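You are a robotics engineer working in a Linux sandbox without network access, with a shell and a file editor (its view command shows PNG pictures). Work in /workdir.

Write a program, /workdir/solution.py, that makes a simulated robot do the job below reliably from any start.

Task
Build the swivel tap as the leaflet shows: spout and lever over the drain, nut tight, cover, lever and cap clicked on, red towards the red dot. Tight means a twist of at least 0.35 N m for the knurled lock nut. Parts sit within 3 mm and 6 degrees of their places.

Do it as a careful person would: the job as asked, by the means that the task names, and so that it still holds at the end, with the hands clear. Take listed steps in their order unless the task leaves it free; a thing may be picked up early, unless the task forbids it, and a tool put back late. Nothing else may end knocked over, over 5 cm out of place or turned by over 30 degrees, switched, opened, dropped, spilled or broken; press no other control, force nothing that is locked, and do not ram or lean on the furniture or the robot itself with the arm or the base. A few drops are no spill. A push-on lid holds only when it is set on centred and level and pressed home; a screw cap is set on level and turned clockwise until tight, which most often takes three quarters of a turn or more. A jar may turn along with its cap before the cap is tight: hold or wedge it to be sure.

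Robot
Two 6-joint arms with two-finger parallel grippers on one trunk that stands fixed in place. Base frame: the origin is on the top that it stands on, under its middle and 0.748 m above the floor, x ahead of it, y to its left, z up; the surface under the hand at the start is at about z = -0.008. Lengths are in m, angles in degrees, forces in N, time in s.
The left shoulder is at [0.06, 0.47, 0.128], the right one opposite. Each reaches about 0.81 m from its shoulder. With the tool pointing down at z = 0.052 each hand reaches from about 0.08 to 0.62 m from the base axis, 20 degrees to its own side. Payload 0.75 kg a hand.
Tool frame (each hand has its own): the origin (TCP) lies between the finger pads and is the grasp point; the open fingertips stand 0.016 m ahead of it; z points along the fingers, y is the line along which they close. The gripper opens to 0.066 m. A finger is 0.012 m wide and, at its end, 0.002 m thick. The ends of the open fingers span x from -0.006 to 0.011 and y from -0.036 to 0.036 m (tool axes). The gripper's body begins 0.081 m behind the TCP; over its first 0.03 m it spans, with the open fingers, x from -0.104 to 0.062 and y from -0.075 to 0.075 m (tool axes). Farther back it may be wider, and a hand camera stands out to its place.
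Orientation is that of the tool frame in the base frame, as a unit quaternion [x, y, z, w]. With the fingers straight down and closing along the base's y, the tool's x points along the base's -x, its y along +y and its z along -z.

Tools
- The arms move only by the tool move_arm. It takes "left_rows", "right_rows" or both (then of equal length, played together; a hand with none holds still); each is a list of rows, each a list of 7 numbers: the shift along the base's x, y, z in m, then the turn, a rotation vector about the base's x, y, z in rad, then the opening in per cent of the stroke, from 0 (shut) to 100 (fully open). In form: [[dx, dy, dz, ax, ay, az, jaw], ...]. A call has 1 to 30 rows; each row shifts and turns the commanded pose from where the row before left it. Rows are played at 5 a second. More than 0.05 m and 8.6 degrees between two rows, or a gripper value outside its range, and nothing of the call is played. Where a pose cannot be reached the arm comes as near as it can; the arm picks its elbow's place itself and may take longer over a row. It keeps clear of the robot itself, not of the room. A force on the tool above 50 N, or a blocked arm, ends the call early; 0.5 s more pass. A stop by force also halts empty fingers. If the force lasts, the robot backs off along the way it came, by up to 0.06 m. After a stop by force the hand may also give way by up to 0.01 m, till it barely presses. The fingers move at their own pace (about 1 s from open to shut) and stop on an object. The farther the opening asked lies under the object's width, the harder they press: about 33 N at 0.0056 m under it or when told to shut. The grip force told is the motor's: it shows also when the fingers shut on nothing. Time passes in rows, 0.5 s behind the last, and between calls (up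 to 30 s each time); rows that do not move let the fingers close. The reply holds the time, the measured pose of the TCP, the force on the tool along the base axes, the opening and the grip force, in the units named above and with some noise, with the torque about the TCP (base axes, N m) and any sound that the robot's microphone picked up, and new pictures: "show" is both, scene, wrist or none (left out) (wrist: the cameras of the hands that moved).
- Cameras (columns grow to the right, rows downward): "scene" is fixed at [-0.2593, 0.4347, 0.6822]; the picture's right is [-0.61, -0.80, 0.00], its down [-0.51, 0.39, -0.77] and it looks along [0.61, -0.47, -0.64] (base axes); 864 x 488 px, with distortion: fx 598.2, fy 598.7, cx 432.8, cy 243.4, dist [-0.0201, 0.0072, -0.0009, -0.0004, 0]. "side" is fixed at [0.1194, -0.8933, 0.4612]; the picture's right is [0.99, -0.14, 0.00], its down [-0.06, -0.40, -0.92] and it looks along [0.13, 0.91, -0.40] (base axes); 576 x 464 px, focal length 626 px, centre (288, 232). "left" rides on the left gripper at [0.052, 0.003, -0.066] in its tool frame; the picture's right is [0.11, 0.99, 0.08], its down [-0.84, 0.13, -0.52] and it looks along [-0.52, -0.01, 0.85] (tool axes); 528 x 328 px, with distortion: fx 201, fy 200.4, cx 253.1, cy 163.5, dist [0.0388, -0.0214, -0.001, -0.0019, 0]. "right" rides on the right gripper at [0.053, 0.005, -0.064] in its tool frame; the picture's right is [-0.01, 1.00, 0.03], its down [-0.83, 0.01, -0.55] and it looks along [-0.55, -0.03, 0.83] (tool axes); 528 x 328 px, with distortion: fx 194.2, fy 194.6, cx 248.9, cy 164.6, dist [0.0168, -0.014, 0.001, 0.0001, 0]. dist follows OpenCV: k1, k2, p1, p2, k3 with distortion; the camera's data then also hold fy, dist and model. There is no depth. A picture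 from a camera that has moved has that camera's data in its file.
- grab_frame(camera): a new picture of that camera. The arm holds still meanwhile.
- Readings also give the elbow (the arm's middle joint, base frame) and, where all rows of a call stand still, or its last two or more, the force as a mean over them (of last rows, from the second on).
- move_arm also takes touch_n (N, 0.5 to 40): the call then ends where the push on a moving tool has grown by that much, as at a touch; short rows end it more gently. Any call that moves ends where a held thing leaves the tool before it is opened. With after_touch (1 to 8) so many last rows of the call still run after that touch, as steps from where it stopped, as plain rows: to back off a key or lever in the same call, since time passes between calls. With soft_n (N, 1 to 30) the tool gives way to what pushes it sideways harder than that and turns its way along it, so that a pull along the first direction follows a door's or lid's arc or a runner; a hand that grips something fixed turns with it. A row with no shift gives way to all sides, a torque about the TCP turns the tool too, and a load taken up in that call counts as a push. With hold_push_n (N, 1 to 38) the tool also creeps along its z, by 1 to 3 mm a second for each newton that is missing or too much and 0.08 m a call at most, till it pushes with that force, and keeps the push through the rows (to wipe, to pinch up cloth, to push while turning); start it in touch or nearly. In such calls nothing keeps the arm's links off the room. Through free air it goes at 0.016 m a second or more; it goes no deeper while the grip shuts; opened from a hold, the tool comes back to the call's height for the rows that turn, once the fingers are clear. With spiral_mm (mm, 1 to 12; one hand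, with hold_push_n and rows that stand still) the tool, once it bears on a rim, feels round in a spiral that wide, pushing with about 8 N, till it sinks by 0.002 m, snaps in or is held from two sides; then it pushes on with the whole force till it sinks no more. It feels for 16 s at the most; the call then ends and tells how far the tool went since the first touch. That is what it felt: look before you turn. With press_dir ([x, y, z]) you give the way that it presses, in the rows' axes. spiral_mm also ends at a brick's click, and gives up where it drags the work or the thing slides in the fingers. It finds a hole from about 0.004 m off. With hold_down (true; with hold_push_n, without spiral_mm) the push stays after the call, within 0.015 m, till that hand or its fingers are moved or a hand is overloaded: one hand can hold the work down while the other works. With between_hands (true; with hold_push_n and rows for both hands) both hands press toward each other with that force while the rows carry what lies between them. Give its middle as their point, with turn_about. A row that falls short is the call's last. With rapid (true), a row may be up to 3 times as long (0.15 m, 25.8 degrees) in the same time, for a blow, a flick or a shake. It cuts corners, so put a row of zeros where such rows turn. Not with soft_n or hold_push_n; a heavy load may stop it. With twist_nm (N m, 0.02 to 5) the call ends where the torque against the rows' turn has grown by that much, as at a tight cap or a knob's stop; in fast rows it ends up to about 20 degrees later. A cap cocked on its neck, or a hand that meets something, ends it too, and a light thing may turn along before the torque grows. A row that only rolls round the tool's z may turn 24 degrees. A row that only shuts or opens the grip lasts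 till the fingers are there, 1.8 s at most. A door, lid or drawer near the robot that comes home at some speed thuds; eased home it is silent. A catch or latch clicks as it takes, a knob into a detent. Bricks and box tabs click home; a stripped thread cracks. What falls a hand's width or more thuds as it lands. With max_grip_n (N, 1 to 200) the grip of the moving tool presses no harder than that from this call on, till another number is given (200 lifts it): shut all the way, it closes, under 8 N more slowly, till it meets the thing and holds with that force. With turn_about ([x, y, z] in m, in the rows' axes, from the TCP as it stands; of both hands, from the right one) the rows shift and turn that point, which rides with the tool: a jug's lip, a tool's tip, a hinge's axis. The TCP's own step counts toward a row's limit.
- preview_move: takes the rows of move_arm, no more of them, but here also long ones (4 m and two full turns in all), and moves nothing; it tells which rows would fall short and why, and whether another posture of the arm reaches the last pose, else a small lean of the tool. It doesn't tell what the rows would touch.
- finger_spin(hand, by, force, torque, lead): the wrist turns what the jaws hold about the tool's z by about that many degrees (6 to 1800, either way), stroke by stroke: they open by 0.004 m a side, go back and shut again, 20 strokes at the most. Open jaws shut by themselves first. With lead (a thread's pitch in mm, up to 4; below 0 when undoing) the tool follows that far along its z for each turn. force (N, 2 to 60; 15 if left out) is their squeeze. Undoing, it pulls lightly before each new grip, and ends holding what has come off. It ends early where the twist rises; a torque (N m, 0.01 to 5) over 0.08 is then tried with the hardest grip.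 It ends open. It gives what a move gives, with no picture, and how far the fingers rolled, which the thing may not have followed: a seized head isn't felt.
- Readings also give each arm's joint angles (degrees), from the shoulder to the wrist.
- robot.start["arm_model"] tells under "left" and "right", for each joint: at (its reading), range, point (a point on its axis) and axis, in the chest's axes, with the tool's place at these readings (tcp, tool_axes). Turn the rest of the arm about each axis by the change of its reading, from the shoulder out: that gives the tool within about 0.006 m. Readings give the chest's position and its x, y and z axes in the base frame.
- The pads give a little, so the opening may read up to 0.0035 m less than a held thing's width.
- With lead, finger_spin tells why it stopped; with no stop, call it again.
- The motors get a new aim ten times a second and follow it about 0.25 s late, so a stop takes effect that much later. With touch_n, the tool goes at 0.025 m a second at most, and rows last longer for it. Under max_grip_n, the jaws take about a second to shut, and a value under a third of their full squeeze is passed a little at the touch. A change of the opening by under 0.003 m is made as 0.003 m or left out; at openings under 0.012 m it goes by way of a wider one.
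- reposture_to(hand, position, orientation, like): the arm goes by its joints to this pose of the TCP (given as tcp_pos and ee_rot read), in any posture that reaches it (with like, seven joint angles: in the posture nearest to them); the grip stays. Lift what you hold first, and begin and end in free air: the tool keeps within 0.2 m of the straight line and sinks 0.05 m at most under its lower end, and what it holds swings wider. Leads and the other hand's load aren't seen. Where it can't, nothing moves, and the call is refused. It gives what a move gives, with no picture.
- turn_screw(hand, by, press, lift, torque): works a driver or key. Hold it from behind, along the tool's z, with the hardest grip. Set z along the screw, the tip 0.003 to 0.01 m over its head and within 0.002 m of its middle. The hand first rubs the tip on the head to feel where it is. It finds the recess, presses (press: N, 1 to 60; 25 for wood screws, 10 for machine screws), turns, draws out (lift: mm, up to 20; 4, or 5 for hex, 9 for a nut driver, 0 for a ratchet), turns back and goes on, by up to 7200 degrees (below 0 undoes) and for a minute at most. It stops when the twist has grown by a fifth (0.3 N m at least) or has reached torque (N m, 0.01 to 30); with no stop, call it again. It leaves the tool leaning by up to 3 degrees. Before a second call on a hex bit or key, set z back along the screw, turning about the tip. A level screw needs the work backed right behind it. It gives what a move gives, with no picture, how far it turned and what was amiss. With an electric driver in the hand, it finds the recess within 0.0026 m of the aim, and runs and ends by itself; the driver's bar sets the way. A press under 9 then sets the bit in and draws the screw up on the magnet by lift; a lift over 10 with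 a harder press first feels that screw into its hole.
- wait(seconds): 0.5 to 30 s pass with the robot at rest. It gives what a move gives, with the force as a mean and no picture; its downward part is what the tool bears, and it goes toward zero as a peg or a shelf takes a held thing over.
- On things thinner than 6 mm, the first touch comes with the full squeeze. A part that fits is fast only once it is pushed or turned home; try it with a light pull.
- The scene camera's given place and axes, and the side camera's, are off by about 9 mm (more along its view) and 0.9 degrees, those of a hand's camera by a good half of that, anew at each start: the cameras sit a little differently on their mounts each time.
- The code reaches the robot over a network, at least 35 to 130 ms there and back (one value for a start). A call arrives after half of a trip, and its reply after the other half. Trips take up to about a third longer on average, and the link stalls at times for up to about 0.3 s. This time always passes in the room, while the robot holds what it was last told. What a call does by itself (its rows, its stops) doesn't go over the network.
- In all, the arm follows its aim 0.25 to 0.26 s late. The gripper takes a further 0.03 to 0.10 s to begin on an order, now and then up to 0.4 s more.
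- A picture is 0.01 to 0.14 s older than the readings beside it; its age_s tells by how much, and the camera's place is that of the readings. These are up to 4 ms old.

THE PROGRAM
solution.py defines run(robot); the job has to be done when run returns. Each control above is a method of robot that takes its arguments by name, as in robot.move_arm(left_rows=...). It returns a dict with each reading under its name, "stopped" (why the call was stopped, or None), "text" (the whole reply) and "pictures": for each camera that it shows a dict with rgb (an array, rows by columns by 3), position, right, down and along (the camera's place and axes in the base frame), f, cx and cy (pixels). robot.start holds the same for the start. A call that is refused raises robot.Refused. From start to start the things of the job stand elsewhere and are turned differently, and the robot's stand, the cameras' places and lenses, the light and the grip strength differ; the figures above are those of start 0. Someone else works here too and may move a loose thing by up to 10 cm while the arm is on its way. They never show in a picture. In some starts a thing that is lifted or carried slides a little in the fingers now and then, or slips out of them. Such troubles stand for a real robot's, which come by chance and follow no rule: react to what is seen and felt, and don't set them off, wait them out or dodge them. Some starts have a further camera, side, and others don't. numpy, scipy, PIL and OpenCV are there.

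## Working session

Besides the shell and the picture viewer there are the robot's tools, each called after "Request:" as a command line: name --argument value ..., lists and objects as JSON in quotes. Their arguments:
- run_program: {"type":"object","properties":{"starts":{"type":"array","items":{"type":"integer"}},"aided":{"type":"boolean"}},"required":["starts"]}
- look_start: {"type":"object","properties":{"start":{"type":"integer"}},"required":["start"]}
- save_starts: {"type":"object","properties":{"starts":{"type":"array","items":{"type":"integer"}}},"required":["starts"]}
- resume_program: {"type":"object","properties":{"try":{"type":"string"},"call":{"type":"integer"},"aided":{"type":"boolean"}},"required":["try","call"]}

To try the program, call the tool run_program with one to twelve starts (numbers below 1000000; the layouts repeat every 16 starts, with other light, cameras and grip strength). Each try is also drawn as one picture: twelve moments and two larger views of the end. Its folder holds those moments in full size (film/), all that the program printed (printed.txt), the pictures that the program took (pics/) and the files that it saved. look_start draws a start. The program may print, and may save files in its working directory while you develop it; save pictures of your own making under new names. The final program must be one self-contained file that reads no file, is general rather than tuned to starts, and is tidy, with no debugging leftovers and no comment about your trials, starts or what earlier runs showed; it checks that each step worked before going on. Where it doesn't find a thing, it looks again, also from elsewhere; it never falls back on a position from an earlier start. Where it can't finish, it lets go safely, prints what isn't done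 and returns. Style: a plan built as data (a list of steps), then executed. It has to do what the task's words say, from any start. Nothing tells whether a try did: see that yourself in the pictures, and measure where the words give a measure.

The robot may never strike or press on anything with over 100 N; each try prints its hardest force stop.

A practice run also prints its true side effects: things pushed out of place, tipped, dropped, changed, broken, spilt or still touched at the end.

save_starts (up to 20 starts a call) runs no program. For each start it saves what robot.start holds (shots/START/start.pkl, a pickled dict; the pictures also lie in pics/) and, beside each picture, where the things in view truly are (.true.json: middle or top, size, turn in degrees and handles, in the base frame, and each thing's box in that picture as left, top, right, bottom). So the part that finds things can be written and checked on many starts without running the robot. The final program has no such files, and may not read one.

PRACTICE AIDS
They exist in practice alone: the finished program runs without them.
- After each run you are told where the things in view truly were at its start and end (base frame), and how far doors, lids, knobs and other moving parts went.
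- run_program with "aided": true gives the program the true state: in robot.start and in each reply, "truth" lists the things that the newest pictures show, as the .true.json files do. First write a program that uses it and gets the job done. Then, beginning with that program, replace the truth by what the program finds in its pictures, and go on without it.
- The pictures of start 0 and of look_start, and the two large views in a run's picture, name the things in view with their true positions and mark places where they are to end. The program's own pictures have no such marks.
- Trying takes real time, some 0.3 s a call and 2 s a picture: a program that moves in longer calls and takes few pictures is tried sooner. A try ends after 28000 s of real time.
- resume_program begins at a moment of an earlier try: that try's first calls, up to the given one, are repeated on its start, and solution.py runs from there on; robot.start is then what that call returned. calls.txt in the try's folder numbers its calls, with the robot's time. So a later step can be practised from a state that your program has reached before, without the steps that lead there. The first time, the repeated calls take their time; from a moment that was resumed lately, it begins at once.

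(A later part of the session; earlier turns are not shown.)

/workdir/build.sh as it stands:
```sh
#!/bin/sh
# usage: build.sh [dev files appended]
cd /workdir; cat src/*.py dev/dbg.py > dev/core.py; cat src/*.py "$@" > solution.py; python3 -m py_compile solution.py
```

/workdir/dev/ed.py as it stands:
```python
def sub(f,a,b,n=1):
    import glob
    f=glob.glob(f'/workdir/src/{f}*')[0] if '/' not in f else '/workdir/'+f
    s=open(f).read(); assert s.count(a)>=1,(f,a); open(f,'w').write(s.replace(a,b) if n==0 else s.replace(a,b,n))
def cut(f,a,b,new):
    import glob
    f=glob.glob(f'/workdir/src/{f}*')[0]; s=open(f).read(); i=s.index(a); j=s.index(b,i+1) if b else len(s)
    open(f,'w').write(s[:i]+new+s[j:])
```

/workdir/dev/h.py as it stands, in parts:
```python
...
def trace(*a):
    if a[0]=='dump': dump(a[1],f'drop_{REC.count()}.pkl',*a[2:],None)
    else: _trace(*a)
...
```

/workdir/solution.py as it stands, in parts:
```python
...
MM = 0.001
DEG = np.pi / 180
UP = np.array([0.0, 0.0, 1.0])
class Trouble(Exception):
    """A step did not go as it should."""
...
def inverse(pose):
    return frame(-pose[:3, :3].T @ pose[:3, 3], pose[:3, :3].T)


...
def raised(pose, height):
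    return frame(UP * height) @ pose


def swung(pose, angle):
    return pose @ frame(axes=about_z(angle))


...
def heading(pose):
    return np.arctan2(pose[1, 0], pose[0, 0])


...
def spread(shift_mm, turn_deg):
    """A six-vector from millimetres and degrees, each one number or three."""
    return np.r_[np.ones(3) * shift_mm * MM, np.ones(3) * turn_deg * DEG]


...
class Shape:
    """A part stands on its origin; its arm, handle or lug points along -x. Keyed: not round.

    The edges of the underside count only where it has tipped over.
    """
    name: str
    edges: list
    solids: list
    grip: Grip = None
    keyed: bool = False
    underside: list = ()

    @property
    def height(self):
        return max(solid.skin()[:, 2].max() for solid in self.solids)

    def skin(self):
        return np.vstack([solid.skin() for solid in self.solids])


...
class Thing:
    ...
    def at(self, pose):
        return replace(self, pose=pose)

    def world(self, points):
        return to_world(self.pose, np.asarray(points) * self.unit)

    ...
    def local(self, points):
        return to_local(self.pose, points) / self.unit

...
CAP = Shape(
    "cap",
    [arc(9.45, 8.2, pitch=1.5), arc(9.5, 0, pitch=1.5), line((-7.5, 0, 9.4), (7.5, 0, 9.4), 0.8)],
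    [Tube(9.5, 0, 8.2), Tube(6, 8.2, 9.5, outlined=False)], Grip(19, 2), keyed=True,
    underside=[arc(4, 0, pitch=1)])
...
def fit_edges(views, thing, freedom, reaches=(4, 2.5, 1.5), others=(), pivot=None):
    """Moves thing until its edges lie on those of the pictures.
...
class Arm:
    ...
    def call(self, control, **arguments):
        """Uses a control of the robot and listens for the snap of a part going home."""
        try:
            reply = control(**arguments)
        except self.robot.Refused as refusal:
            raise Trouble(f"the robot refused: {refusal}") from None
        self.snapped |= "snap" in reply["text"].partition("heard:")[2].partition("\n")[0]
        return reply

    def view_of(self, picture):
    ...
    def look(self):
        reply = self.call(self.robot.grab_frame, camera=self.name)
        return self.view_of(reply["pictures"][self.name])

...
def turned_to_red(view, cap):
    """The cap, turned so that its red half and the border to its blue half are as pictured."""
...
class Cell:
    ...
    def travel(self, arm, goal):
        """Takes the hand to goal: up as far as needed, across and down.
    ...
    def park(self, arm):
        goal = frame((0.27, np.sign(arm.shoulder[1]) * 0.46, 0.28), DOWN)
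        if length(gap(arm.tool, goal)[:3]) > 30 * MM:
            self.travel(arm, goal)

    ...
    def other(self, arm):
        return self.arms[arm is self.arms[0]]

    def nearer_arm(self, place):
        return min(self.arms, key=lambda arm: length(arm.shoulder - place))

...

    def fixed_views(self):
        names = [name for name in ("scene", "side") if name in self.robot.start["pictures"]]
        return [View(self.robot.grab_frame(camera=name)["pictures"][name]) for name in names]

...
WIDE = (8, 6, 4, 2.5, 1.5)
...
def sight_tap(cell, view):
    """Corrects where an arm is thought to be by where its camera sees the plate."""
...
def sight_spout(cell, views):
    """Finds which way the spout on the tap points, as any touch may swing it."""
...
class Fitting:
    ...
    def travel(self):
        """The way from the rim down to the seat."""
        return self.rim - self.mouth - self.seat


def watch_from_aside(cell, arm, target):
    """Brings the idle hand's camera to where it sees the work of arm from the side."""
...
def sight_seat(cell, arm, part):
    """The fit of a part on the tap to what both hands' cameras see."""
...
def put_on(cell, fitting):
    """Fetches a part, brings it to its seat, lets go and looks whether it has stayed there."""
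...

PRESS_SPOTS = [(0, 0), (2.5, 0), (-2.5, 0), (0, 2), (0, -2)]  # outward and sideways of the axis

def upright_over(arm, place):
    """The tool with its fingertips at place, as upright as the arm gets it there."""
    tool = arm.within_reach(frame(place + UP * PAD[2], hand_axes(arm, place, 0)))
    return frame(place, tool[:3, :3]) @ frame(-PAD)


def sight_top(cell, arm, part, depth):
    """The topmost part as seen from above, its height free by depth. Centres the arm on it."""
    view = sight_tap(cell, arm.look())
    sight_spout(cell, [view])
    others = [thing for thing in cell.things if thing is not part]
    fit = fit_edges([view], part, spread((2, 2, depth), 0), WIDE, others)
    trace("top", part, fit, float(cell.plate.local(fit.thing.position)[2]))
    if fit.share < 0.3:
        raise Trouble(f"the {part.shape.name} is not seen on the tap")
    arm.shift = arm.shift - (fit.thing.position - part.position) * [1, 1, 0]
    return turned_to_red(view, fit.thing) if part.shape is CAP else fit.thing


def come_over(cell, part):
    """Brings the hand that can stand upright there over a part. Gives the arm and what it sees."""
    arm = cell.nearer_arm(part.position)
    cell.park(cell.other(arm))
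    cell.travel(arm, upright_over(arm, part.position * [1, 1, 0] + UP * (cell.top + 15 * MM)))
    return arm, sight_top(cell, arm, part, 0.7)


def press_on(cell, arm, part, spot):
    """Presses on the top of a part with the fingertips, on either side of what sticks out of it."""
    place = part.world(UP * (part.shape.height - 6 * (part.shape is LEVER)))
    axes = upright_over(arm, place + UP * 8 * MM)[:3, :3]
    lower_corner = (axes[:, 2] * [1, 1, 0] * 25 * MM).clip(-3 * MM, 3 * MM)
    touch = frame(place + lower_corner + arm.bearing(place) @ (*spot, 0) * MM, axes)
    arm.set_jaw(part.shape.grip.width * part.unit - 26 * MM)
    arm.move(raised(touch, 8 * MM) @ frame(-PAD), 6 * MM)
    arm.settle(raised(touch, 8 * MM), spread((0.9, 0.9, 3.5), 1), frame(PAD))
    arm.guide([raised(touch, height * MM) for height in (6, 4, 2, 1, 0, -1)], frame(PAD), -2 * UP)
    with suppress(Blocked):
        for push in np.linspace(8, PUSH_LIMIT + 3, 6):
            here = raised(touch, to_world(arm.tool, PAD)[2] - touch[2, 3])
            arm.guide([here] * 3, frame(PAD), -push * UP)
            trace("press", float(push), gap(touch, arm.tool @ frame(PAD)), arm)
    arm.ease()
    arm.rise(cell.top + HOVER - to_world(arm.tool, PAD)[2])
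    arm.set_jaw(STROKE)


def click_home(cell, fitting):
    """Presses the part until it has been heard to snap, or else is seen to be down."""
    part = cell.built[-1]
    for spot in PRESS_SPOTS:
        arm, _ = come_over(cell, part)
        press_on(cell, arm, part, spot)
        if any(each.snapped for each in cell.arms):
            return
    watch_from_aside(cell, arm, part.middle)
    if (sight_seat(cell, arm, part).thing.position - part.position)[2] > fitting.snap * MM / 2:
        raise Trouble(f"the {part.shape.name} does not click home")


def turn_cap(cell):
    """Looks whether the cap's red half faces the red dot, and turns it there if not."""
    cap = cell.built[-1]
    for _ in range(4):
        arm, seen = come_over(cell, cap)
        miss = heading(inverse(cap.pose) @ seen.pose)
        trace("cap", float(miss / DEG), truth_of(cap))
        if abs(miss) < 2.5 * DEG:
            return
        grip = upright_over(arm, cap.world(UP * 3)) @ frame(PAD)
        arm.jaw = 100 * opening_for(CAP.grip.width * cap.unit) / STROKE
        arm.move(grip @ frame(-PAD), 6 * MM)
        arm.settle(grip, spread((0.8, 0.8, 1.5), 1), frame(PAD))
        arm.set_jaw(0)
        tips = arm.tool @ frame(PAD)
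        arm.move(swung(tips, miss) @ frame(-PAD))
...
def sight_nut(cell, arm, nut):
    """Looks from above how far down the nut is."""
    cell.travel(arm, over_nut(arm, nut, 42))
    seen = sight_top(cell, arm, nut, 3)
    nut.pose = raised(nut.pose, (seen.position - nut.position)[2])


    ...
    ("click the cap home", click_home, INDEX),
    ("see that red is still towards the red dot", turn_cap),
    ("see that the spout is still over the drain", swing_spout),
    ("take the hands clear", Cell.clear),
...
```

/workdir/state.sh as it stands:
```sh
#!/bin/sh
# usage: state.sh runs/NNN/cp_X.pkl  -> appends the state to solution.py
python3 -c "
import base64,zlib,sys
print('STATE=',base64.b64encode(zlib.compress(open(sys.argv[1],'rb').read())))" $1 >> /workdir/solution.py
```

```bash
cd /workdir/dev && cat > /tmp/e6.py <<'EOF'
from ed import *
cut('82','def click_home',None,'''def click_home(cell, fitting):
    """Presses the part until it snaps. One that has turned or come off is put on anew."""
    for tries, spot in enumerate(PRESS_SPOTS):
        if cell.built[-1].shape is not fitting.shape:
            put_on(cell, fitting)
        part, arm = cell.built[-1], cell.nearer_arm(cell.plate.position)
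        cell.park(cell.other(arm))
        cell.travel(arm, upright_over(arm, part.world(UP * (part.shape.height + 15))))
        fit = sight_top(cell, arm, part, 0.7)
        twist = heading(inverse(part.pose) @ fit.thing.pose)
        trace("twist", float(twist / DEG), cell.snapped)
        if fit.share < 0.3 and not cell.snapped:
            cell.lost_at = cell.built.pop().position
        elif abs(twist) > min(3.2 + tries + 3 * cell.snapped, 5.7) * DEG and tries < 4:
            cell.loose.append(cell.built.pop().at(swung(part.pose, twist)))
        elif cell.snapped and tries:
            return
        else:
            press_on(cell, arm, part, spot)
    if part in cell.built:
        watch_from_aside(cell, arm, part.middle)
        proud = (sight_seat(cell, arm, part).thing.position - part.position)[2]
        if cell.snapped or proud < fitting.snap * MM / 2:
            return
    raise Trouble(f"the {part.shape.name} does not click home")


''')
cut('82','def come_over','def press_on','')
cut('82','def sight_top','def press_on','''def sight_top(cell, arm, part, depth):
    """Fits the topmost part from above, its height free by depth, and centres the arm on it."""
    view = sight_tap(cell, arm.look())
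    sight_spout(cell, [view])
    others = [thing for thing in cell.things if thing is not part]
    fit = fit_edges([view], part, spread((2, 2, depth), 0), WIDE, others)
    trace("top", part, fit, float(cell.plate.local(fit.thing.position)[2]))
    if fit.share > 0.4:
        arm.shift = arm.shift - (fit.thing.position - part.position) * [1, 1, 0]
    return replace(fit, thing=turned_to_red(view, fit.thing)) if part.shape is CAP else fit


''')
sub('82','PRESS_SPOTS = [(0, 0), (2.5, 0), (-2.5, 0), (0, 2), (0, -2)]  # outward and sideways of the axis','''# how far outward and sideways of the axis the fingertips are set
PRESS_SPOTS = [(0, 0), (0, 0), (2.5, 0), (-2.5, 0), (0, 2), (0, -2)]''')
sub('82','sight_top(cell, arm, part, 0.7)','sight_top(cell, arm, part, 0.2)')
sub('85','''    seen = sight_top(cell, arm, nut, 3)
    nut.pose = raised(nut.pose, (seen.position - nut.position)[2])
''','''    fit = sight_top(cell, arm, nut, 3)
    if fit.share < 0.4:
        raise Trouble("the lock nut is not seen on its thread")
    nut.pose = raised(nut.pose, (fit.thing.position - nut.position)[2])
''')
sub('90','''    ("see that red is still towards the red dot", turn_cap),
''','')
sub('60','''    def fixed_views(self):''','''    @property
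    def snapped(self):
        return any(arm.snapped for arm in self.arms)

    def fixed_views(self):''')
sub('40','''        self.snapped |= "snap" in reply["text"].partition("heard:")[2].partition("\\n")[0]
''','''        heard = reply["text"].partition("heard:")[2].partition("\\n")[0]
        if "snap" in heard or "pop" in heard:
            self.snapped = heard.rfind("snap") > heard.rfind("pop")
''')
sub('40','and listens for the snap of a part going home.','and listens for a part snapping home or popping off.')
EOF
PYTHONPATH=. python3 /tmp/e6.py; cd ..; ./build.sh dev/dbg.py dev/h.py; ./state.sh runs/048_start308/cp_619.pkl; echo "FIRST=13" >> solution.py; sed -i 's/3 \* cell.snapped, 5.7)/3 * cell.snapped, 4.5)/' solution.py
```

```text
(no output)
```

Request:
resume_program --try "048_start308" --call 619 --aided true

```text
start 308: the program ran to its end; ended at 1394 s after 69 calls; force stops 0; side effects: none; picture: runs/050_start308/film.png
truly, at the start (base frame, m): slide ring middle [0.157, -0.034, 0.001], turned 33.0 degrees; chrome spout middle [0.234, 0.309, 0.016], turned 168.0 degrees; slide ring middle [0.319, 0.325, 0.001], turned 128.0 degrees; tap cartridge middle [0.478, 0.081, 0.025], turned 133.0 degrees; knurled lock nut middle [0.375, -0.282, 0.004], turned -115.0 degrees; dome cover middle [0.322, -0.098, 0.008], turned -18.0 degrees; tap lever middle [0.402, 0.156, 0.01], turned -36.0 degrees; index cap middle [0.139, -0.089, 0.001], turned -19.0 degrees; leaflet middle [0.658, -0.009, 0.138], turned -92.0 degrees
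truly, at the end (base frame, m): slide ring middle [0.403, 0.044, 0.088], turned -123.0 degrees; chrome spout middle [0.353, 0.047, 0.065], turned -95.0 degrees; slide ring middle [0.404, 0.043, 0.043], turned -118.0 degrees; dome cover middle [0.403, 0.044, 0.103], turned 6.0 degrees; tap lever middle [0.374, 0.046, 0.13], turned -95.0 degrees; index cap middle [0.403, 0.044, 0.143], turned -95.0 degrees
calls 687 t 100
   TRUE ring z36.4, spout z42.8 a0 t1, ring z84.5, cover z93.1, lever z119.8 a0, cap z143.4 a0
```

```bash
cd /workdir; grep "heard\|twist\|top \|load\|press 40\|press 8\|==" runs/050*/log.txt | cut -c1-130 | head -30; ./build.sh dev/dbg.py dev/h.py; ./state.sh runs/048_start309/cp_627.pkl
```

```text
[622] top cap [0.8 -0.4 -0.2 | 0.0 0.0 0.0] 0.49/82 lean 0.0 true-est [-1.  4.  0.] yaw 6 tilt 0 143
[622] twist 5.8 True
[622] == cap left 7.98 True 10
[639] load cap [-1.0 0.1 -2.4 | 0.0 -0.0 0.3] 0.95/37 lean 2.2 true-est [3. 3. 2.] yaw -0 tilt 0 l w16.5 g31 F[ -1.   2. -20.]
   [640]>> heard: pop
[644] load cap [1.2 -0.1 0.6 | -0.0 -0.0 -0.7] 0.74/80 lean 0.9 true-est [1. 2. 2.] yaw 1 tilt 3 l w16.5 g31 F[ 1. -4.  1.]
   [662]>> heard: snap
[672] top cap [0.9 -0.4 -0.2 | 0.0 0.0 -0.0] 0.57/82 lean 0.0 true-est [-1.  4.  0.] yaw 0 tilt 0 143
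[672] twist -0.162 True
```

Request:
resume_program --try "048_start309" --call 627 --aided true

```text
start 309: the program ran to its end; ended at 1610 s after 102 calls; force stops 0; side effects: none; picture: runs/051_start309/film.png
truly, at the start (base frame, m): slide ring middle [0.152, 0.122, -0.005], turned 60.0 degrees; chrome spout middle [0.262, 0.389, 0.011], turned -34.0 degrees; slide ring middle [0.383, 0.17, -0.005], turned 20.0 degrees; tap cartridge middle [0.379, -0.092, 0.02], turned 33.0 degrees; knurled lock nut middle [0.261, -0.361, -0.001], turned 80.0 degrees; dome cover middle [0.225, -0.127, 0.003], turned -137.0 degrees; tap lever middle [0.35, -0.177, 0.005], turned 75.0 degrees; index cap middle [0.517, -0.189, -0.004], turned -154.0 degrees; leaflet middle [0.64, 0.067, 0.12], turned -89.0 degrees
truly, at the end (base frame, m): slide ring middle [0.367, 0.018, 0.083], turned 65.0 degrees; chrome spout middle [0.316, 0.017, 0.06], turned -88.0 degrees; slide ring middle [0.366, 0.019, 0.038], turned 80.0 degrees; tap cartridge middle [0.365, 0.019, 0.098], turned -89.0 degrees; knurled lock nut middle [0.367, 0.019, 0.098], turned 72.0 degrees; dome cover middle [0.367, 0.019, 0.099], turned 136.0 degrees; tap lever middle [0.337, 0.017, 0.126], turned -87.0 degrees; index cap middle [0.367, 0.019, 0.139], turned -92.0 degrees; plumbing toolbox lid middle [0.622, 0.501, 0.148], turned to -0.0 degrees (shut 0.0, open 105.0)
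truly, parts that move: plumbing toolbox lid turns from 0 (shut) to 105 (open) degrees: -0 at the start, -0 to -0 on the way, -0 at the end
calls 728 t 172
   TRUE ring z35.9, spout z42.3 a-0 t1, cartridge z74.1 a-1, ring z84.7, cover z92.1, nut z96.4, lever z119.7 a1, cap z143.0 a-4
```

```bash
cd /workdir; grep "heard\|twist\|top \|press 40\|press 8\|==" runs/051*/log.txt | cut -c1-130 | head -30; ./build.sh dev/dbg.py dev/h.py; ./state.sh runs/048_start304/cp_571.pkl
```

```text
[631] top lever [-0.5 -2.1 0.7 | 0.0 0.0 0.0] 0.58/153 lean 0.0 true-est [-1. -0.  0.] yaw 1 tilt 0 121
[631] twist 7.76e-10 False
[636] press 8 [1.5 -0.6 2.3 | 0.0 -0.1 0.1] l w21.1 g0 F[-6.  8.  4.]
   [639]>> heard: snap
[641] press 40 [2.0 -0.2 0.6 | -0.2 -0.2 0.1] l w21.1 g0 F[ 2. -2. 39.]
[646] top lever [0.3 0.5 0.2 | 0.0 -0.0 0.0] 0.63/151 lean 0.0 true-est [-2. -3. -0.] yaw 1 tilt 0 120
[646] twist 4.34e-10 True
[647] == cap right 5.2 True 10
   [691]>> heard: snap
[701] top cap [0.1 1.5 -0.1 | 0.0 -0.0 -0.0] 0.53/81 lean 0.0 true-est [-1. -3. -0.] yaw -4 tilt 0 143
[701] twist -3.73 True
[711] press 8 [0.9 -0.1 -2.1 | 0.1 0.0 0.1] l w0.0 g26 F[ 4. -3. 10.]
[716] press 40 [1.3 0.1 -2.4 | -0.1 -0.0 0.1] l w0.0 g26 F[-1.  3. 36.]
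[721] top cap [-0.4 0.1 -0.1 | 0.0 0.0 -0.0] 0.49/81 lean 0.0 true-est [-1. -2. -0.] yaw -4 tilt 0 143
[721] twist -3.45 True
```

Request:
resume_program --try "048_start304" --call 571 --aided true

```text
start 304: the program ran to its end; ended at 1259 s after 84 calls; force stops 0; side effects: none; picture: runs/052_start304/film.png
truly, at the start (base frame, m): slide ring middle [0.326, 0.245, -0.004], turned 76.0 degrees; chrome spout middle [0.47, 0.144, 0.013], turned -174.0 degrees; slide ring middle [0.191, 0.221, -0.004], turned 60.0 degrees; tap cartridge middle [0.197, -0.017, 0.024], turned 19.0 degrees; knurled lock nut middle [0.23, -0.279, 0.0], turned -34.0 degrees; dome cover middle [0.325, -0.37, 0.005], turned 65.0 degrees; tap lever middle [0.403, -0.095, 0.007], turned -150.0 degrees; index cap middle [0.371, -0.249, -0.003], turned -52.0 degrees; leaflet middle [0.64, 0.093, 0.131], turned -81.0 degrees
truly, at the end (base frame, m): slide ring middle [0.385, 0.062, 0.096], turned 87.0 degrees; chrome spout middle [0.328, 0.051, 0.07], turned -80.0 degrees; slide ring middle [0.385, 0.061, 0.044], turned -111.0 degrees; tap cartridge middle [0.383, 0.061, 0.113], turned -79.0 degrees; knurled lock nut middle [0.385, 0.061, 0.113], turned 64.0 degrees; dome cover middle [0.385, 0.061, 0.114], turned -167.0 degrees; tap lever middle [0.352, 0.055, 0.145], turned -79.0 degrees; index cap middle [0.385, 0.061, 0.16], turned -79.0 degrees; plumbing toolbox lid middle [0.58, 0.573, 0.155], turned to -0.0 degrees (shut 0.0, open 105.0); leaflet middle [0.64, 0.093, 0.131], turned -81.0 degrees
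truly, parts that move: plumbing toolbox lid turns from 0 (shut) to 105 (open) degrees: -0 at the start, -0 to -0 on the way, -0 at the end
calls 654 t 136
   TRUE ring z36.9, spout z43.4 a-0 t1, cartridge z75.0 a1, ring z85.2 t1, cover z93.5, nut z97.3, lever z120.5 a1, cap z143.7 a1
```

```bash
cd /workdir; grep "heard\|twist\|top \|press 40\|press 8\|==" runs/052*/log.txt | cut -c1-130 | head -30
```

```text
[575] top cap [0.5 0.1 -0.2 | 0.0 0.0 -0.0] 0.64/80 lean 0.0 true-est [ 5. -3.  2.] yaw -4 tilt 0 143
[575] twist -3.61 False
[575] == cap left 5.95 True 0
[629] top cap [0.2 -0.3 -0.1 | 0.0 0.0 0.0] 0.69/80 lean 0.0 true-est [ 4. -4.  2.] yaw 1 tilt 0 143
[629] twist 0.753 False
[637] press 8 [-0.2 0.7 0.6 | -0.0 0.1 -0.1] l w0.0 g25 F[-6.  7.  2.]
   [641]>> heard: snap
[642] press 40 [0.2 0.0 -1.1 | -0.0 -0.0 -0.1] l w0.0 g25 F[ 3. -4. 41.]
[647] top cap [0.1 0.2 -0.2 | 0.0 0.0 0.0] 0.67/79 lean 0.0 true-est [ 6. -4.  1.] yaw 1 tilt 0 143
[647] twist 1.31 True
```

```bash
cd /workdir; sed -i 's/3 \* cell.snapped, 5.7)/2 * cell.snapped, 5.2)/' src/82_click.py; ./build.sh dev/dbg.py dev/h.py; du -sh runs; df -h . | tail -1
```

```text
8.4G	runs
/dev/vda        252G   11G   71G  13% /
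```

Request:
run_program --starts '[313,314,315,316,317,318,319,322]' --aided true

```text
start 313: the program ran to its end; ended at 1082 s after 555 calls; force stops 0; side effects: none; picture: runs/053_start313/film.png
truly, at the start (base frame, m): slide ring middle [0.092, 0.206, -0.001], turned -88.0 degrees; chrome spout middle [0.435, 0.197, 0.014], turned 131.0 degrees; slide ring middle [0.306, 0.462, -0.001], turned -20.0 degrees; tap cartridge middle [0.142, -0.206, 0.024], turned 15.0 degrees; knurled lock nut middle [0.352, -0.087, 0.002], turned -102.0 degrees; dome cover middle [0.111, 0.073, 0.007], turned 96.0 degrees; tap lever middle [0.282, -0.087, 0.008], turned -22.0 degrees; index cap middle [0.215, -0.22, -0.001], turned -92.0 degrees; duct tape middle [0.543, -0.482, 0.019], turned -66.0 degrees; plumbing toolbox lid middle [0.743, 0.436, 0.162], turned to -0.0 degrees (shut 0.0, open 105.0); leaflet middle [0.594, -0.007, 0.129], turned -109.0 degrees
truly, at the end (base frame, m): slide ring middle [0.349, 0.046, 0.044], turned 121.0 degrees; chrome spout middle [0.298, 0.059, 0.067], turned -105.0 degrees; slide ring middle [0.349, 0.046, 0.092], turned 147.0 degrees; tap cartridge middle [0.348, 0.046, 0.107], turned -103.0 degrees; dome cover middle [0.35, 0.046, 0.108], turned -173.0 degrees; tap lever middle [0.319, 0.052, 0.137], turned -101.0 degrees; index cap middle [0.35, 0.046, 0.151], turned -104.0 degrees; duct tape middle [0.543, -0.482, 0.019], turned -66.0 degrees
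truly, parts that move: plumbing toolbox lid turns from 0 (shut) to 105 (open) degrees: -0 at the start, -0 to -0 on the way, -0 at the end
calls 554 t 963
   TRUE ring z35.9, spout z43.0 a-1 t1, cartridge z74.0 a1, ring z85.0, cover z93.0, lever z120.1 a3, cap z143.1 a0

start 314: the program ran to its end; ended at 1135 s after 584 calls; force stops 0; side effects: none; picture: runs/053_start314/film.png
truly, at the start (base frame, m): slide ring middle [0.186, 0.22, -0.005], turned 97.0 degrees; chrome spout middle [0.416, 0.19, 0.01], turned -88.0 degrees; slide ring middle [0.348, 0.388, -0.005], turned -43.0 degrees; tap cartridge middle [0.106, -0.229, 0.02], turned 123.0 degrees; knurled lock nut middle [0.298, -0.164, -0.001], turned 41.0 degrees; dome cover middle [0.289, -0.239, 0.003], turned 167.0 degrees; tap lever middle [0.388, -0.297, 0.005], turned 77.0 degrees; index cap middle [0.2, -0.189, -0.004], turned -71.0 degrees; leaflet middle [0.594, -0.092, 0.126], turned -100.0 degrees
truly, at the end (base frame, m): 
truly, parts that move: plumbing toolbox lid turns from 0 (shut) to 105 (open) degrees: -0 at the start, -0 to -0 on the way, -0 at the end
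calls 583 t 999
   TRUE ring z36.2, spout z42.6 a1 t1, cartridge z73.6 a-0, ring z84.3, cover z91.8, nut z96.0, lever z119.5 a-1, cap z143.1 a-0

start 315: the program ran to its end; ended at 1248 s after 602 calls; force stops 0; side effects: none; picture: runs/053_start315/film.png
truly, at the start (base frame, m): slide ring middle [0.106, 0.237, 0.002], turned 85.0 degrees; chrome spout middle [0.268, 0.306, 0.018], turned -50.0 degrees; slide ring middle [0.222, 0.413, 0.002], turned 78.0 degrees; tap cartridge middle [0.058, 0.135, 0.028], turned 100.0 degrees; knurled lock nut middle [0.162, -0.266, 0.006], turned -105.0 degrees; dome cover middle [0.255, -0.064, 0.011], turned -164.0 degrees; tap lever middle [0.345, -0.216, 0.012], turned 174.0 degrees; index cap middle [0.164, -0.159, 0.003], turned -108.0 degrees; leaflet middle [0.578, 0.094, 0.14], turned -76.0 degrees
truly, at the end (base frame, m): slide ring middle [0.306, 0.111, 0.096], turned -143.0 degrees; chrome spout middle [0.253, 0.104, 0.071], turned -82.0 degrees; slide ring middle [0.307, 0.112, 0.047], turned -125.0 degrees; tap cartridge middle [0.305, 0.111, 0.112], turned -83.0 degrees; knurled lock nut middle [0.307, 0.111, 0.112], turned -95.0 degrees; dome cover middle [0.307, 0.111, 0.112], turned -155.0 degrees; tap lever middle [0.276, 0.107, 0.142], turned -82.0 degrees; index cap middle [0.307, 0.111, 0.156], turned -82.0 degrees; plumbing toolbox lid middle [0.516, 0.58, 0.17], turned to -0.0 degrees (shut 0.0, open 105.0); leaflet middle [0.578, 0.094, 0.14], turned -76.0 degrees
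truly, parts that move: plumbing toolbox lid turns from 0 (shut) to 105 (open) degrees: -0 at the start, -0 to -0 on the way, -0 at the end
TROUBLE 453 the lever is not where it was seen
calls 601 t 1041
   TRUE ring z35.4, spout z42.3 a-1 t1, cartridge z73.1 a-2, ring z84.0, cover z91.9, nut z96.9, lever z119.7 a-1, cap z142.5 a-1

start 316: the program ran to its end; ended at 1160 s after 597 calls; force stops 0; side effects: none; picture: runs/053_start316/film.png
truly, at the start (base frame, m): slide ring middle [0.267, 0.108, -0.004], turned 57.0 degrees; chrome spout middle [0.36, -0.169, 0.011], turned 56.0 degrees; slide ring middle [0.294, 0.255, -0.004], turned -155.0 degrees; tap cartridge middle [0.186, -0.303, 0.021], turned 160.0 degrees; knurled lock nut middle [0.069, -0.249, -0.001], turned -77.0 degrees; dome cover middle [0.244, -0.416, 0.004], turned -96.0 degrees; tap lever middle [0.378, 0.169, 0.006], turned 164.0 degrees; index cap middle [0.032, -0.303, -0.003], turned -99.0 degrees; leaflet middle [0.583, -0.048, 0.124], turned -102.0 degrees; plumbing toolbox lid middle [0.728, 0.361, 0.157], turned to -0.0 degrees (shut 0.0, open 105.0)
truly, at the end (base frame, m): slide ring middle [0.327, -0.028, 0.084], turned 116.0 degrees; chrome spout middle [0.279, -0.015, 0.061], turned -104.0 degrees; slide ring middle [0.328, -0.027, 0.039], turned -67.0 degrees; tap cartridge middle [0.326, -0.027, 0.099], turned -103.0 degrees; knurled lock nut middle [0.328, -0.028, 0.1], turned 8.0 degrees; dome cover middle [0.328, -0.028, 0.1], turned 94.0 degrees; tap lever middle [0.299, -0.021, 0.128], turned -104.0 degrees; index cap middle [0.328, -0.028, 0.141], turned -104.0 degrees; leaflet middle [0.583, -0.048, 0.124], turned -102.0 degrees
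truly, parts that move: plumbing toolbox lid turns from 0 (shut) to 105 (open) degrees: -0 at the start, -0 to -0 on the way, -0 at the end
calls 596 t 974
   TRUE ring z36.7, spout z43.0 a0 t1, cartridge z74.7 a1, ring z84.2, cover z92.7, nut z96.9, lever z120.2 a0, cap z143.4 a0

start 317: the program ran to its end; ended at 1920 s after 1074 calls; force stops 0; side effects: none; picture: runs/053_start317/film.png
truly, at the start (base frame, m): slide ring middle [0.18, 0.024, -0.004], turned 6.0 degrees; chrome spout middle [0.338, 0.231, 0.012], turned 177.0 degrees; slide ring middle [0.17, 0.187, -0.004], turned -39.0 degrees; tap cartridge middle [0.206, -0.499, 0.022], turned -99.0 degrees; knurled lock nut middle [0.441, -0.067, 0.0], turned -15.0 degrees; dome cover middle [0.022, -0.266, 0.004], turned -49.0 degrees; tap lever middle [0.342, -0.256, 0.006], turned -160.0 degrees; index cap middle [0.187, -0.294, -0.003], turned 104.0 degrees; leaflet middle [0.6, -0.111, 0.123], turned -96.0 degrees; plumbing toolbox lid middle [0.576, 0.373, 0.148], turned to -0.0 degrees (shut 0.0, open 105.0)
truly, at the end (base frame, m): slide ring middle [0.324, -0.092, 0.088], turned 80.0 degrees; chrome spout middle [0.271, -0.09, 0.064], turned -92.0 degrees; slide ring middle [0.323, -0.092, 0.041], turned -135.0 degrees; tap cartridge middle [0.322, -0.092, 0.103], turned -92.0 degrees; knurled lock nut middle [0.324, -0.092, 0.104], turned 64.0 degrees; dome cover middle [0.324, -0.092, 0.104], turned 130.0 degrees; tap lever middle [0.293, -0.091, 0.133], turned -92.0 degrees; index cap middle [0.324, -0.092, 0.147], turned -92.0 degrees; plumbing toolbox lid middle [0.576, 0.373, 0.148], turned to -0.0 degrees (shut 0.0, open 105.0); plumbing toolbox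 middle [0.577, 0.373, 0.05], turned -107.0 degrees; leaflet middle [0.6, -0.111, 0.123], turned -96.0 degrees
truly, parts that move: plumbing toolbox lid turns from 0 (shut) to 105 (open) degrees: -0 at the start, -0 to -0 on the way, -0 at the end
TROUBLE 237 the spout does not come to lie well for the tap
TROUBLE 367 the spout does not come to lie well for the tap
TROUBLE 490 the spout does not come to lie well for the tap
TROUBLE 611 the spout does not come to lie well for the tap
calls 1073 t 1462
   TRUE ring z36.2, spout z42.3 a-0 t1, cartridge z73.8 a-0, ring z83.9 t1, cover z92.1, nut z96.2, lever z119.5 a-0, cap z142.9 a-0

start 318: the program ran to its end; ended at 1422 s after 646 calls; force stops 0; side effects: none; picture: runs/053_start318/film.png
truly, at the start (base frame, m): slide ring middle [0.271, 0.302, 0.001], turned 94.0 degrees; chrome spout middle [0.218, 0.174, 0.017], turned 82.0 degrees; slide ring middle [0.136, 0.056, 0.001], turned -43.0 degrees; tap cartridge middle [0.261, -0.322, 0.027], turned 85.0 degrees; knurled lock nut middle [0.209, -0.283, 0.004], turned 178.0 degrees; dome cover middle [0.194, -0.17, 0.009], turned 54.0 degrees; tap lever middle [0.347, -0.206, 0.011], turned -50.0 degrees; index cap middle [0.286, -0.355, 0.001], turned 126.0 degrees; leaflet middle [0.572, -0.017, 0.137], turned -87.0 degrees; plumbing toolbox lid middle [0.519, 0.441, 0.167], turned to -0.0 degrees (shut 0.0, open 105.0); plumbing toolbox middle [0.52, 0.441, 0.059], turned -92.0 degrees
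truly, at the end (base frame, m): slide ring middle [0.317, -0.048, 0.047], turned 176.0 degrees; chrome spout middle [0.262, -0.055, 0.071], turned -83.0 degrees; slide ring middle [0.317, -0.048, 0.096], turned 54.0 degrees; tap cartridge middle [0.315, -0.048, 0.112], turned -81.0 degrees; knurled lock nut middle [0.317, -0.048, 0.113], turned -117.0 degrees; dome cover middle [0.317, -0.048, 0.113], turned -47.0 degrees; tap lever middle [0.285, -0.052, 0.143], turned -83.0 degrees; index cap middle [0.317, -0.048, 0.157], turned -83.0 degrees; plumbing toolbox lid middle [0.519, 0.441, 0.167], turned to -0.0 degrees (shut 0.0, open 105.0); plumbing toolbox middle [0.52, 0.441, 0.059], turned -92.0 degrees; leaflet middle [0.572, -0.017, 0.137], turned -87.0 degrees
truly, parts that move: plumbing toolbox lid turns from 0 (shut) to 105 (open) degrees: -0 at the start, -0 to -0 on the way, -0 at the end
TROUBLE 70 the slide ring is not where it was seen
TROUBLE 139 stopped in row 6 (left hand): the held thing left the tool; the comman
calls 645 t 1167
   TRUE ring z37.4, spout z43.2 a-0 t1, cartridge z74.4 a2, ring z85.1 t1, cover z92.9, nut z97.8, lever z121.2 a-0, cap z143.7 a-0

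start 319: the program ran to its end; ended at 1274 s after 633 calls; force stops 0; side effects: none; picture: runs/053_start319/film.png
truly, at the start (base frame, m): slide ring middle [0.34, 0.222, -0.004], turned 51.0 degrees; chrome spout middle [0.433, -0.168, 0.013], turned -64.0 degrees; slide ring middle [0.096, 0.203, -0.004], turned -16.0 degrees; tap cartridge middle [0.374, -0.08, 0.024], turned -133.0 degrees; knurled lock nut middle [0.302, -0.302, 0.0], turned 36.0 degrees; dome cover middle [0.235, -0.191, 0.005], turned 170.0 degrees; tap lever middle [0.291, 0.392, 0.007], turned -19.0 degrees; index cap middle [0.031, -0.157, -0.003], turned 87.0 degrees; plumbing toolbox lid middle [0.491, 0.578, 0.162], turned to -0.0 degrees (shut 0.0, open 105.0); plumbing toolbox middle [0.492, 0.578, 0.055], turned -79.0 degrees; leaflet middle [0.567, 0.141, 0.125], turned -80.0 degrees
truly, at the end (base frame, m): slide ring middle [0.291, 0.068, 0.095], turned 132.0 degrees; chrome spout middle [0.236, 0.057, 0.068], turned -80.0 degrees; slide ring middle [0.291, 0.068, 0.044], turned -157.0 degrees; tap cartridge middle [0.29, 0.067, 0.111], turned -80.0 degrees; knurled lock nut middle [0.292, 0.068, 0.111], turned -79.0 degrees; dome cover middle [0.292, 0.068, 0.112], turned 78.0 degrees; tap lever middle [0.259, 0.062, 0.143], turned -81.0 degrees; index cap middle [0.291, 0.068, 0.157], turned -80.0 degrees; plumbing toolbox lid middle [0.491, 0.578, 0.162], turned to -0.0 degrees (shut 0.0, open 105.0); leaflet middle [0.567, 0.141, 0.125], turned -80.0 degrees; plumbing toolbox middle [0.492, 0.578, 0.055], turned -79.0 degrees
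truly, parts that move: plumbing toolbox lid turns from 0 (shut) to 105 (open) degrees: -0 at the start, -0 to -0 on the way, -0 at the end
TROUBLE 267 stopped in row 6 (right hand): the held thing left the tool; the comma
TROUBLE 291 the lock nut is not where it was seen
calls 632 t 1073
   TRUE ring z35.3, spout z42.0 a1 t1, cartridge z73.3 a1, ring z83.8, cover z92.3, nut z96.1, lever z119.9 a-0, cap z142.7 a1

start 322: the program ran to its end; ended at 1221 s after 612 calls; force stops 0; side effects: none; picture: runs/053_start322/film.png
truly, at the start (base frame, m): slide ring middle [0.333, 0.157, -0.005], turned -50.0 degrees; chrome spout middle [0.425, 0.273, 0.01], turned 180.0 degrees; slide ring middle [0.112, 0.246, -0.005], turned 78.0 degrees; tap cartridge middle [0.407, -0.126, 0.02], turned -31.0 degrees; knurled lock nut middle [0.265, -0.295, -0.002], turned -82.0 degrees; dome cover middle [0.116, -0.216, 0.003], turned 13.0 degrees; tap lever middle [0.272, -0.116, 0.005], turned 155.0 degrees; index cap middle [0.237, -0.415, -0.004], turned -105.0 degrees; leaflet middle [0.601, -0.066, 0.121], turned -95.0 degrees
truly, at the end (base frame, m): slide ring middle [0.35, -0.021, 0.038], turned -137.0 degrees; chrome spout middle [0.3, -0.011, 0.061], turned -102.0 degrees; slide ring middle [0.351, -0.021, 0.085], turned -158.0 degrees; tap cartridge middle [0.349, -0.021, 0.1], turned -102.0 degrees; knurled lock nut middle [0.351, -0.022, 0.101], turned -165.0 degrees; dome cover middle [0.351, -0.022, 0.101], turned -149.0 degrees; tap lever middle [0.321, -0.015, 0.129], turned -102.0 degrees; index cap middle [0.351, -0.022, 0.143], turned -102.0 degrees; plumbing toolbox lid middle [0.683, 0.385, 0.166], turned to -0.0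 degrees (shut 0.0, open 105.0); duct tape middle [0.489, -0.56, 0.014], turned -136.0 degrees; leaflet middle [0.601, -0.066, 0.121], turned -95.0 degrees
truly, parts that move: plumbing toolbox lid turns from 0 (shut) to 105 (open) degrees: -0 at the start, -0 to -0 on the way, -0 at the end
calls 611 t 1027
   TRUE ring z37.3, spout z43.5 a0 t1, cartridge z74.5 a0, ring z84.8, cover z93.1, nut z97.2, lever z120.9 a0, cap z143.6 a0
```

```bash
cd /workdir && grep "==" runs/053_start317/log.txt | head -80 | cut -c1-200; wc -l src/*
```

```text
[68] == slide ring left 4.39 True -20
[118] == spout left 1.67 False 0
[139] == spout left 1.71 False 0
[158] == spout left 1.71 False 0
[181] == spout left 1.71 False 0
[200] == spout left 1.71 False 0
[218] == spout left 1.71 False 0
[243] == spout left 1.71 False 0
[265] == spout left 1.71 False 0
[282] == spout left 1.71 False 0
[300] == spout left 1.71 False 0
[323] == spout left 1.71 False 0
[342] == spout left 1.71 False 0
[373] == spout left 5.35 False 0
[394] == spout left 5.35 False 0
[412] == spout left 5.35 False 0
[430] == spout left 5.35 False 0
[453] == spout left 5.35 False 0
[473] == spout left 5.35 False 0
[496] == spout left 5.4 False 0
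[520] == spout left 5.4 False 0
[537] == spout left 5.4 False 0
[557] == spout left 5.4 False 0
[574] == spout left 5.4 False 0
[592] == spout left 5.4 False 0
[617] == spout left 16.1 True -40
[689] == slide ring right 0.829 True 0
[727] == cartridge right 3.24 True 10
[769] == lock nut right 3.85 True 0
[881] == cover right 1.78 True 0
[939] == lever right 0.69 True 0
[1010] == cap right 0.814 True 0
   123 src/10_geometry.py
   300 src/20_shapes.py
   232 src/30_vision.py
   231 src/40_arm.py
    64 src/50_calib.py
    38 src/55_table.py
   141 src/57_finding.py
    88 src/58_tumbled.py
   206 src/60_cell.py
   111 src/65_search.py
   110 src/70_grasps.py
   109 src/75_picking.py
   134 src/77_righting.py
    76 src/78_spout.py
   212 src/80_handling.py
    71 src/82_click.py
    83 src/85_nut.py
    88 src/90_plan.py
  2417 total
```

```bash
cd /workdir && cat src/70_grasps.py
```

```text
# ---------------------------------------------------------------- choosing grasps

YAWS = np.arange(24) * 15 * DEG
PITCHES = np.arange(-4, 5) * 10 * DEG
PAD = np.array([3.0, 0.0, 16.0]) * MM  # the middle of the fingertips in the tool frame
RELAY_COST = 6.0
UNGRIPPED = {SPOUT: Tube(31, 0, 40), LEVER: LEVER.solids[-1]}  # what the open fingers keep off


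def hold_on(part, yaw, pitch):
    """The tool's pose in the frame of a part that it holds."""
    axes = about_z(yaw) @ about_y(pitch) @ DOWN
    tips = np.array([-part.shape.grip.out, 0, part.shape.grip.tips]) * part.unit
    return frame(tips + UP * 5 * MM * abs(np.sin(pitch)) - axes @ PAD, axes)


def opening_for(width):
    return min(width + 16 * MM, STROKE)


def grasp_costs(cell, arm, part, lift, but=()):
    """For each yaw and pitch, how ill it suits to hold part where it is and lift higher."""
    tools = [part.pose @ hold_on(part, *grasp) for grasp in itertools.product(YAWS, PITCHES)]
    rooms = np.array([min(arm.room(tool), arm.room(raised(tool, lift))) for tool in tools])
    costs = np.full(len(tools), np.inf)
    aslant = np.repeat(np.abs(np.sin(YAWS)) > 0.1, len(PITCHES)) & (part.shape.grip.out > 0)
    within = np.flatnonzero((rooms > 2 * DEG) & ~aslant)
    if len(within):
        skin = hand_skin(opening_for(part.shape.grip.width * part.unit))
        points = np.array([to_world(tools[index], skin) for index in within])
        gaps = np.minimum(cell.clearance(points, but), cell.clearance(points + UP * lift, but))
        gaps = np.minimum(gaps, points[:, skin[:, 2] < -0.05, 2].min(1) - cell.table.level)
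        if part.shape in UNGRIPPED:
            own = UNGRIPPED[part.shape].distance(part.local(points))
            gaps = np.minimum(gaps, own.min(1) * part.unit)
        crowding = (20 * MM - cell.table.distance(points).min(1)).clip(0) / (15 * MM)
        costs[within] = np.where(gaps > 1 * MM, (8 * MM / gaps.clip(MM)) ** 2, np.inf) + crowding
        costs[within] += 6 * DEG / rooms[within]
    for mishap, index in itertools.product(arm.mishaps, within):
        costs[index] += 5 * np.exp(-length(gap(mishap, tools[index]) / spread(70, 40)) ** 2)
    return costs.reshape(len(YAWS), -1) + (PITCHES / np.where(PITCHES > 0, 13 * DEG, 18 * DEG)) ** 2


@dataclass
class Leg:
    """One carry by one arm: the hold and its width at the pick, and the part's pose at the end."""
    cost: float
    arm: Arm
    hold: np.ndarray
    width: float
    goal: np.ndarray


def best_leg(arm, part, goal, picking, placing):
    """The cheapest grasp by both tables. A round part may arrive turned in any way."""
    total = picking + (placing if part.shape.keyed else placing.min(0))
    row, column = np.unravel_index(total.argmin(), total.shape)
    if not part.shape.keyed:
        goal = swung(goal, YAWS[placing[:, column].argmin()] - YAWS[row])
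    hold = hold_on(part, YAWS[row], PITCHES[column])
    return Leg(total[row, column], arm, hold, part.shape.grip.width * part.unit, goal)


def bare_spots(cell, part, anchors):
    """A few roomy places on the table that are near all the anchors."""
    spots = cell.table.spots
    gaps = np.minimum(cell.clearance(spots[:, None] + UP * 5 * MM, [part]), 0.09)
    merit = 2 * gaps - np.max([length(spots - anchor) for anchor in anchors], 0)
    merit[gaps < 45 * MM] = -np.inf
    for _ in range(6):
        if np.isfinite(merit.max()):
            spot = spots[merit.argmax()]
            merit[length(spots - spot) < 45 * MM] = -np.inf
            yield spot


def next_leg(cell, part, seat, lift):
    """The carry to the seat, or else to a place on the table from which the seat is reached.

    Gives the leg and whether it ends at the seat.
    """
    rise = part.shape.height * part.unit + 25 * MM
    picking = {arm: grasp_costs(cell, arm, part, rise, [part]) for arm in cell.arms}
    placing = {arm: grasp_costs(cell, arm, part.at(seat), lift, [part, *cell.built[-1:]])
               for arm in cell.arms}
    direct = min((best_leg(arm, part, seat, picking[arm], placing[arm]) for arm in cell.arms),
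                 key=lambda leg: leg.cost)
    best, least = direct, direct.cost
    floor = sum(min(costs.min() for costs in end.values()) for end in (picking, placing))
    spots = bare_spots(cell, part, [arm.shoulder for arm in cell.arms])
    for spot in spots if least > floor + RELAY_COST + 1 else ():
        there = {arm: grasp_costs(cell, arm, part.at(frame(spot)), rise, [part])
                 for arm in cell.arms}
        for index, yaw in enumerate(YAWS if part.shape.keyed else [0]):
            pose = frame(spot, about_z(yaw))
            skin = part.at(pose).skin()
            if min(cell.clearance(skin, [part]), cell.table.distance(skin).min()) < 15 * MM:
                continue
            turned = {arm: np.roll(costs, -index, 0) for arm, costs in there.items()}
            onward = min(best_leg(arm, part, seat, turned[arm], placing[arm]).cost
                         for arm in cell.arms)
            for arm in cell.arms:
                leg = best_leg(arm, part, pose, picking[arm], turned[arm])
                if leg.cost + onward + RELAY_COST < least:
                    best, least = leg, leg.cost + onward + RELAY_COST
    if not np.isfinite(least):
        raise Trouble(f"no arm can bring the {part.shape.name} from where it lies")
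    return best, best is direct
```

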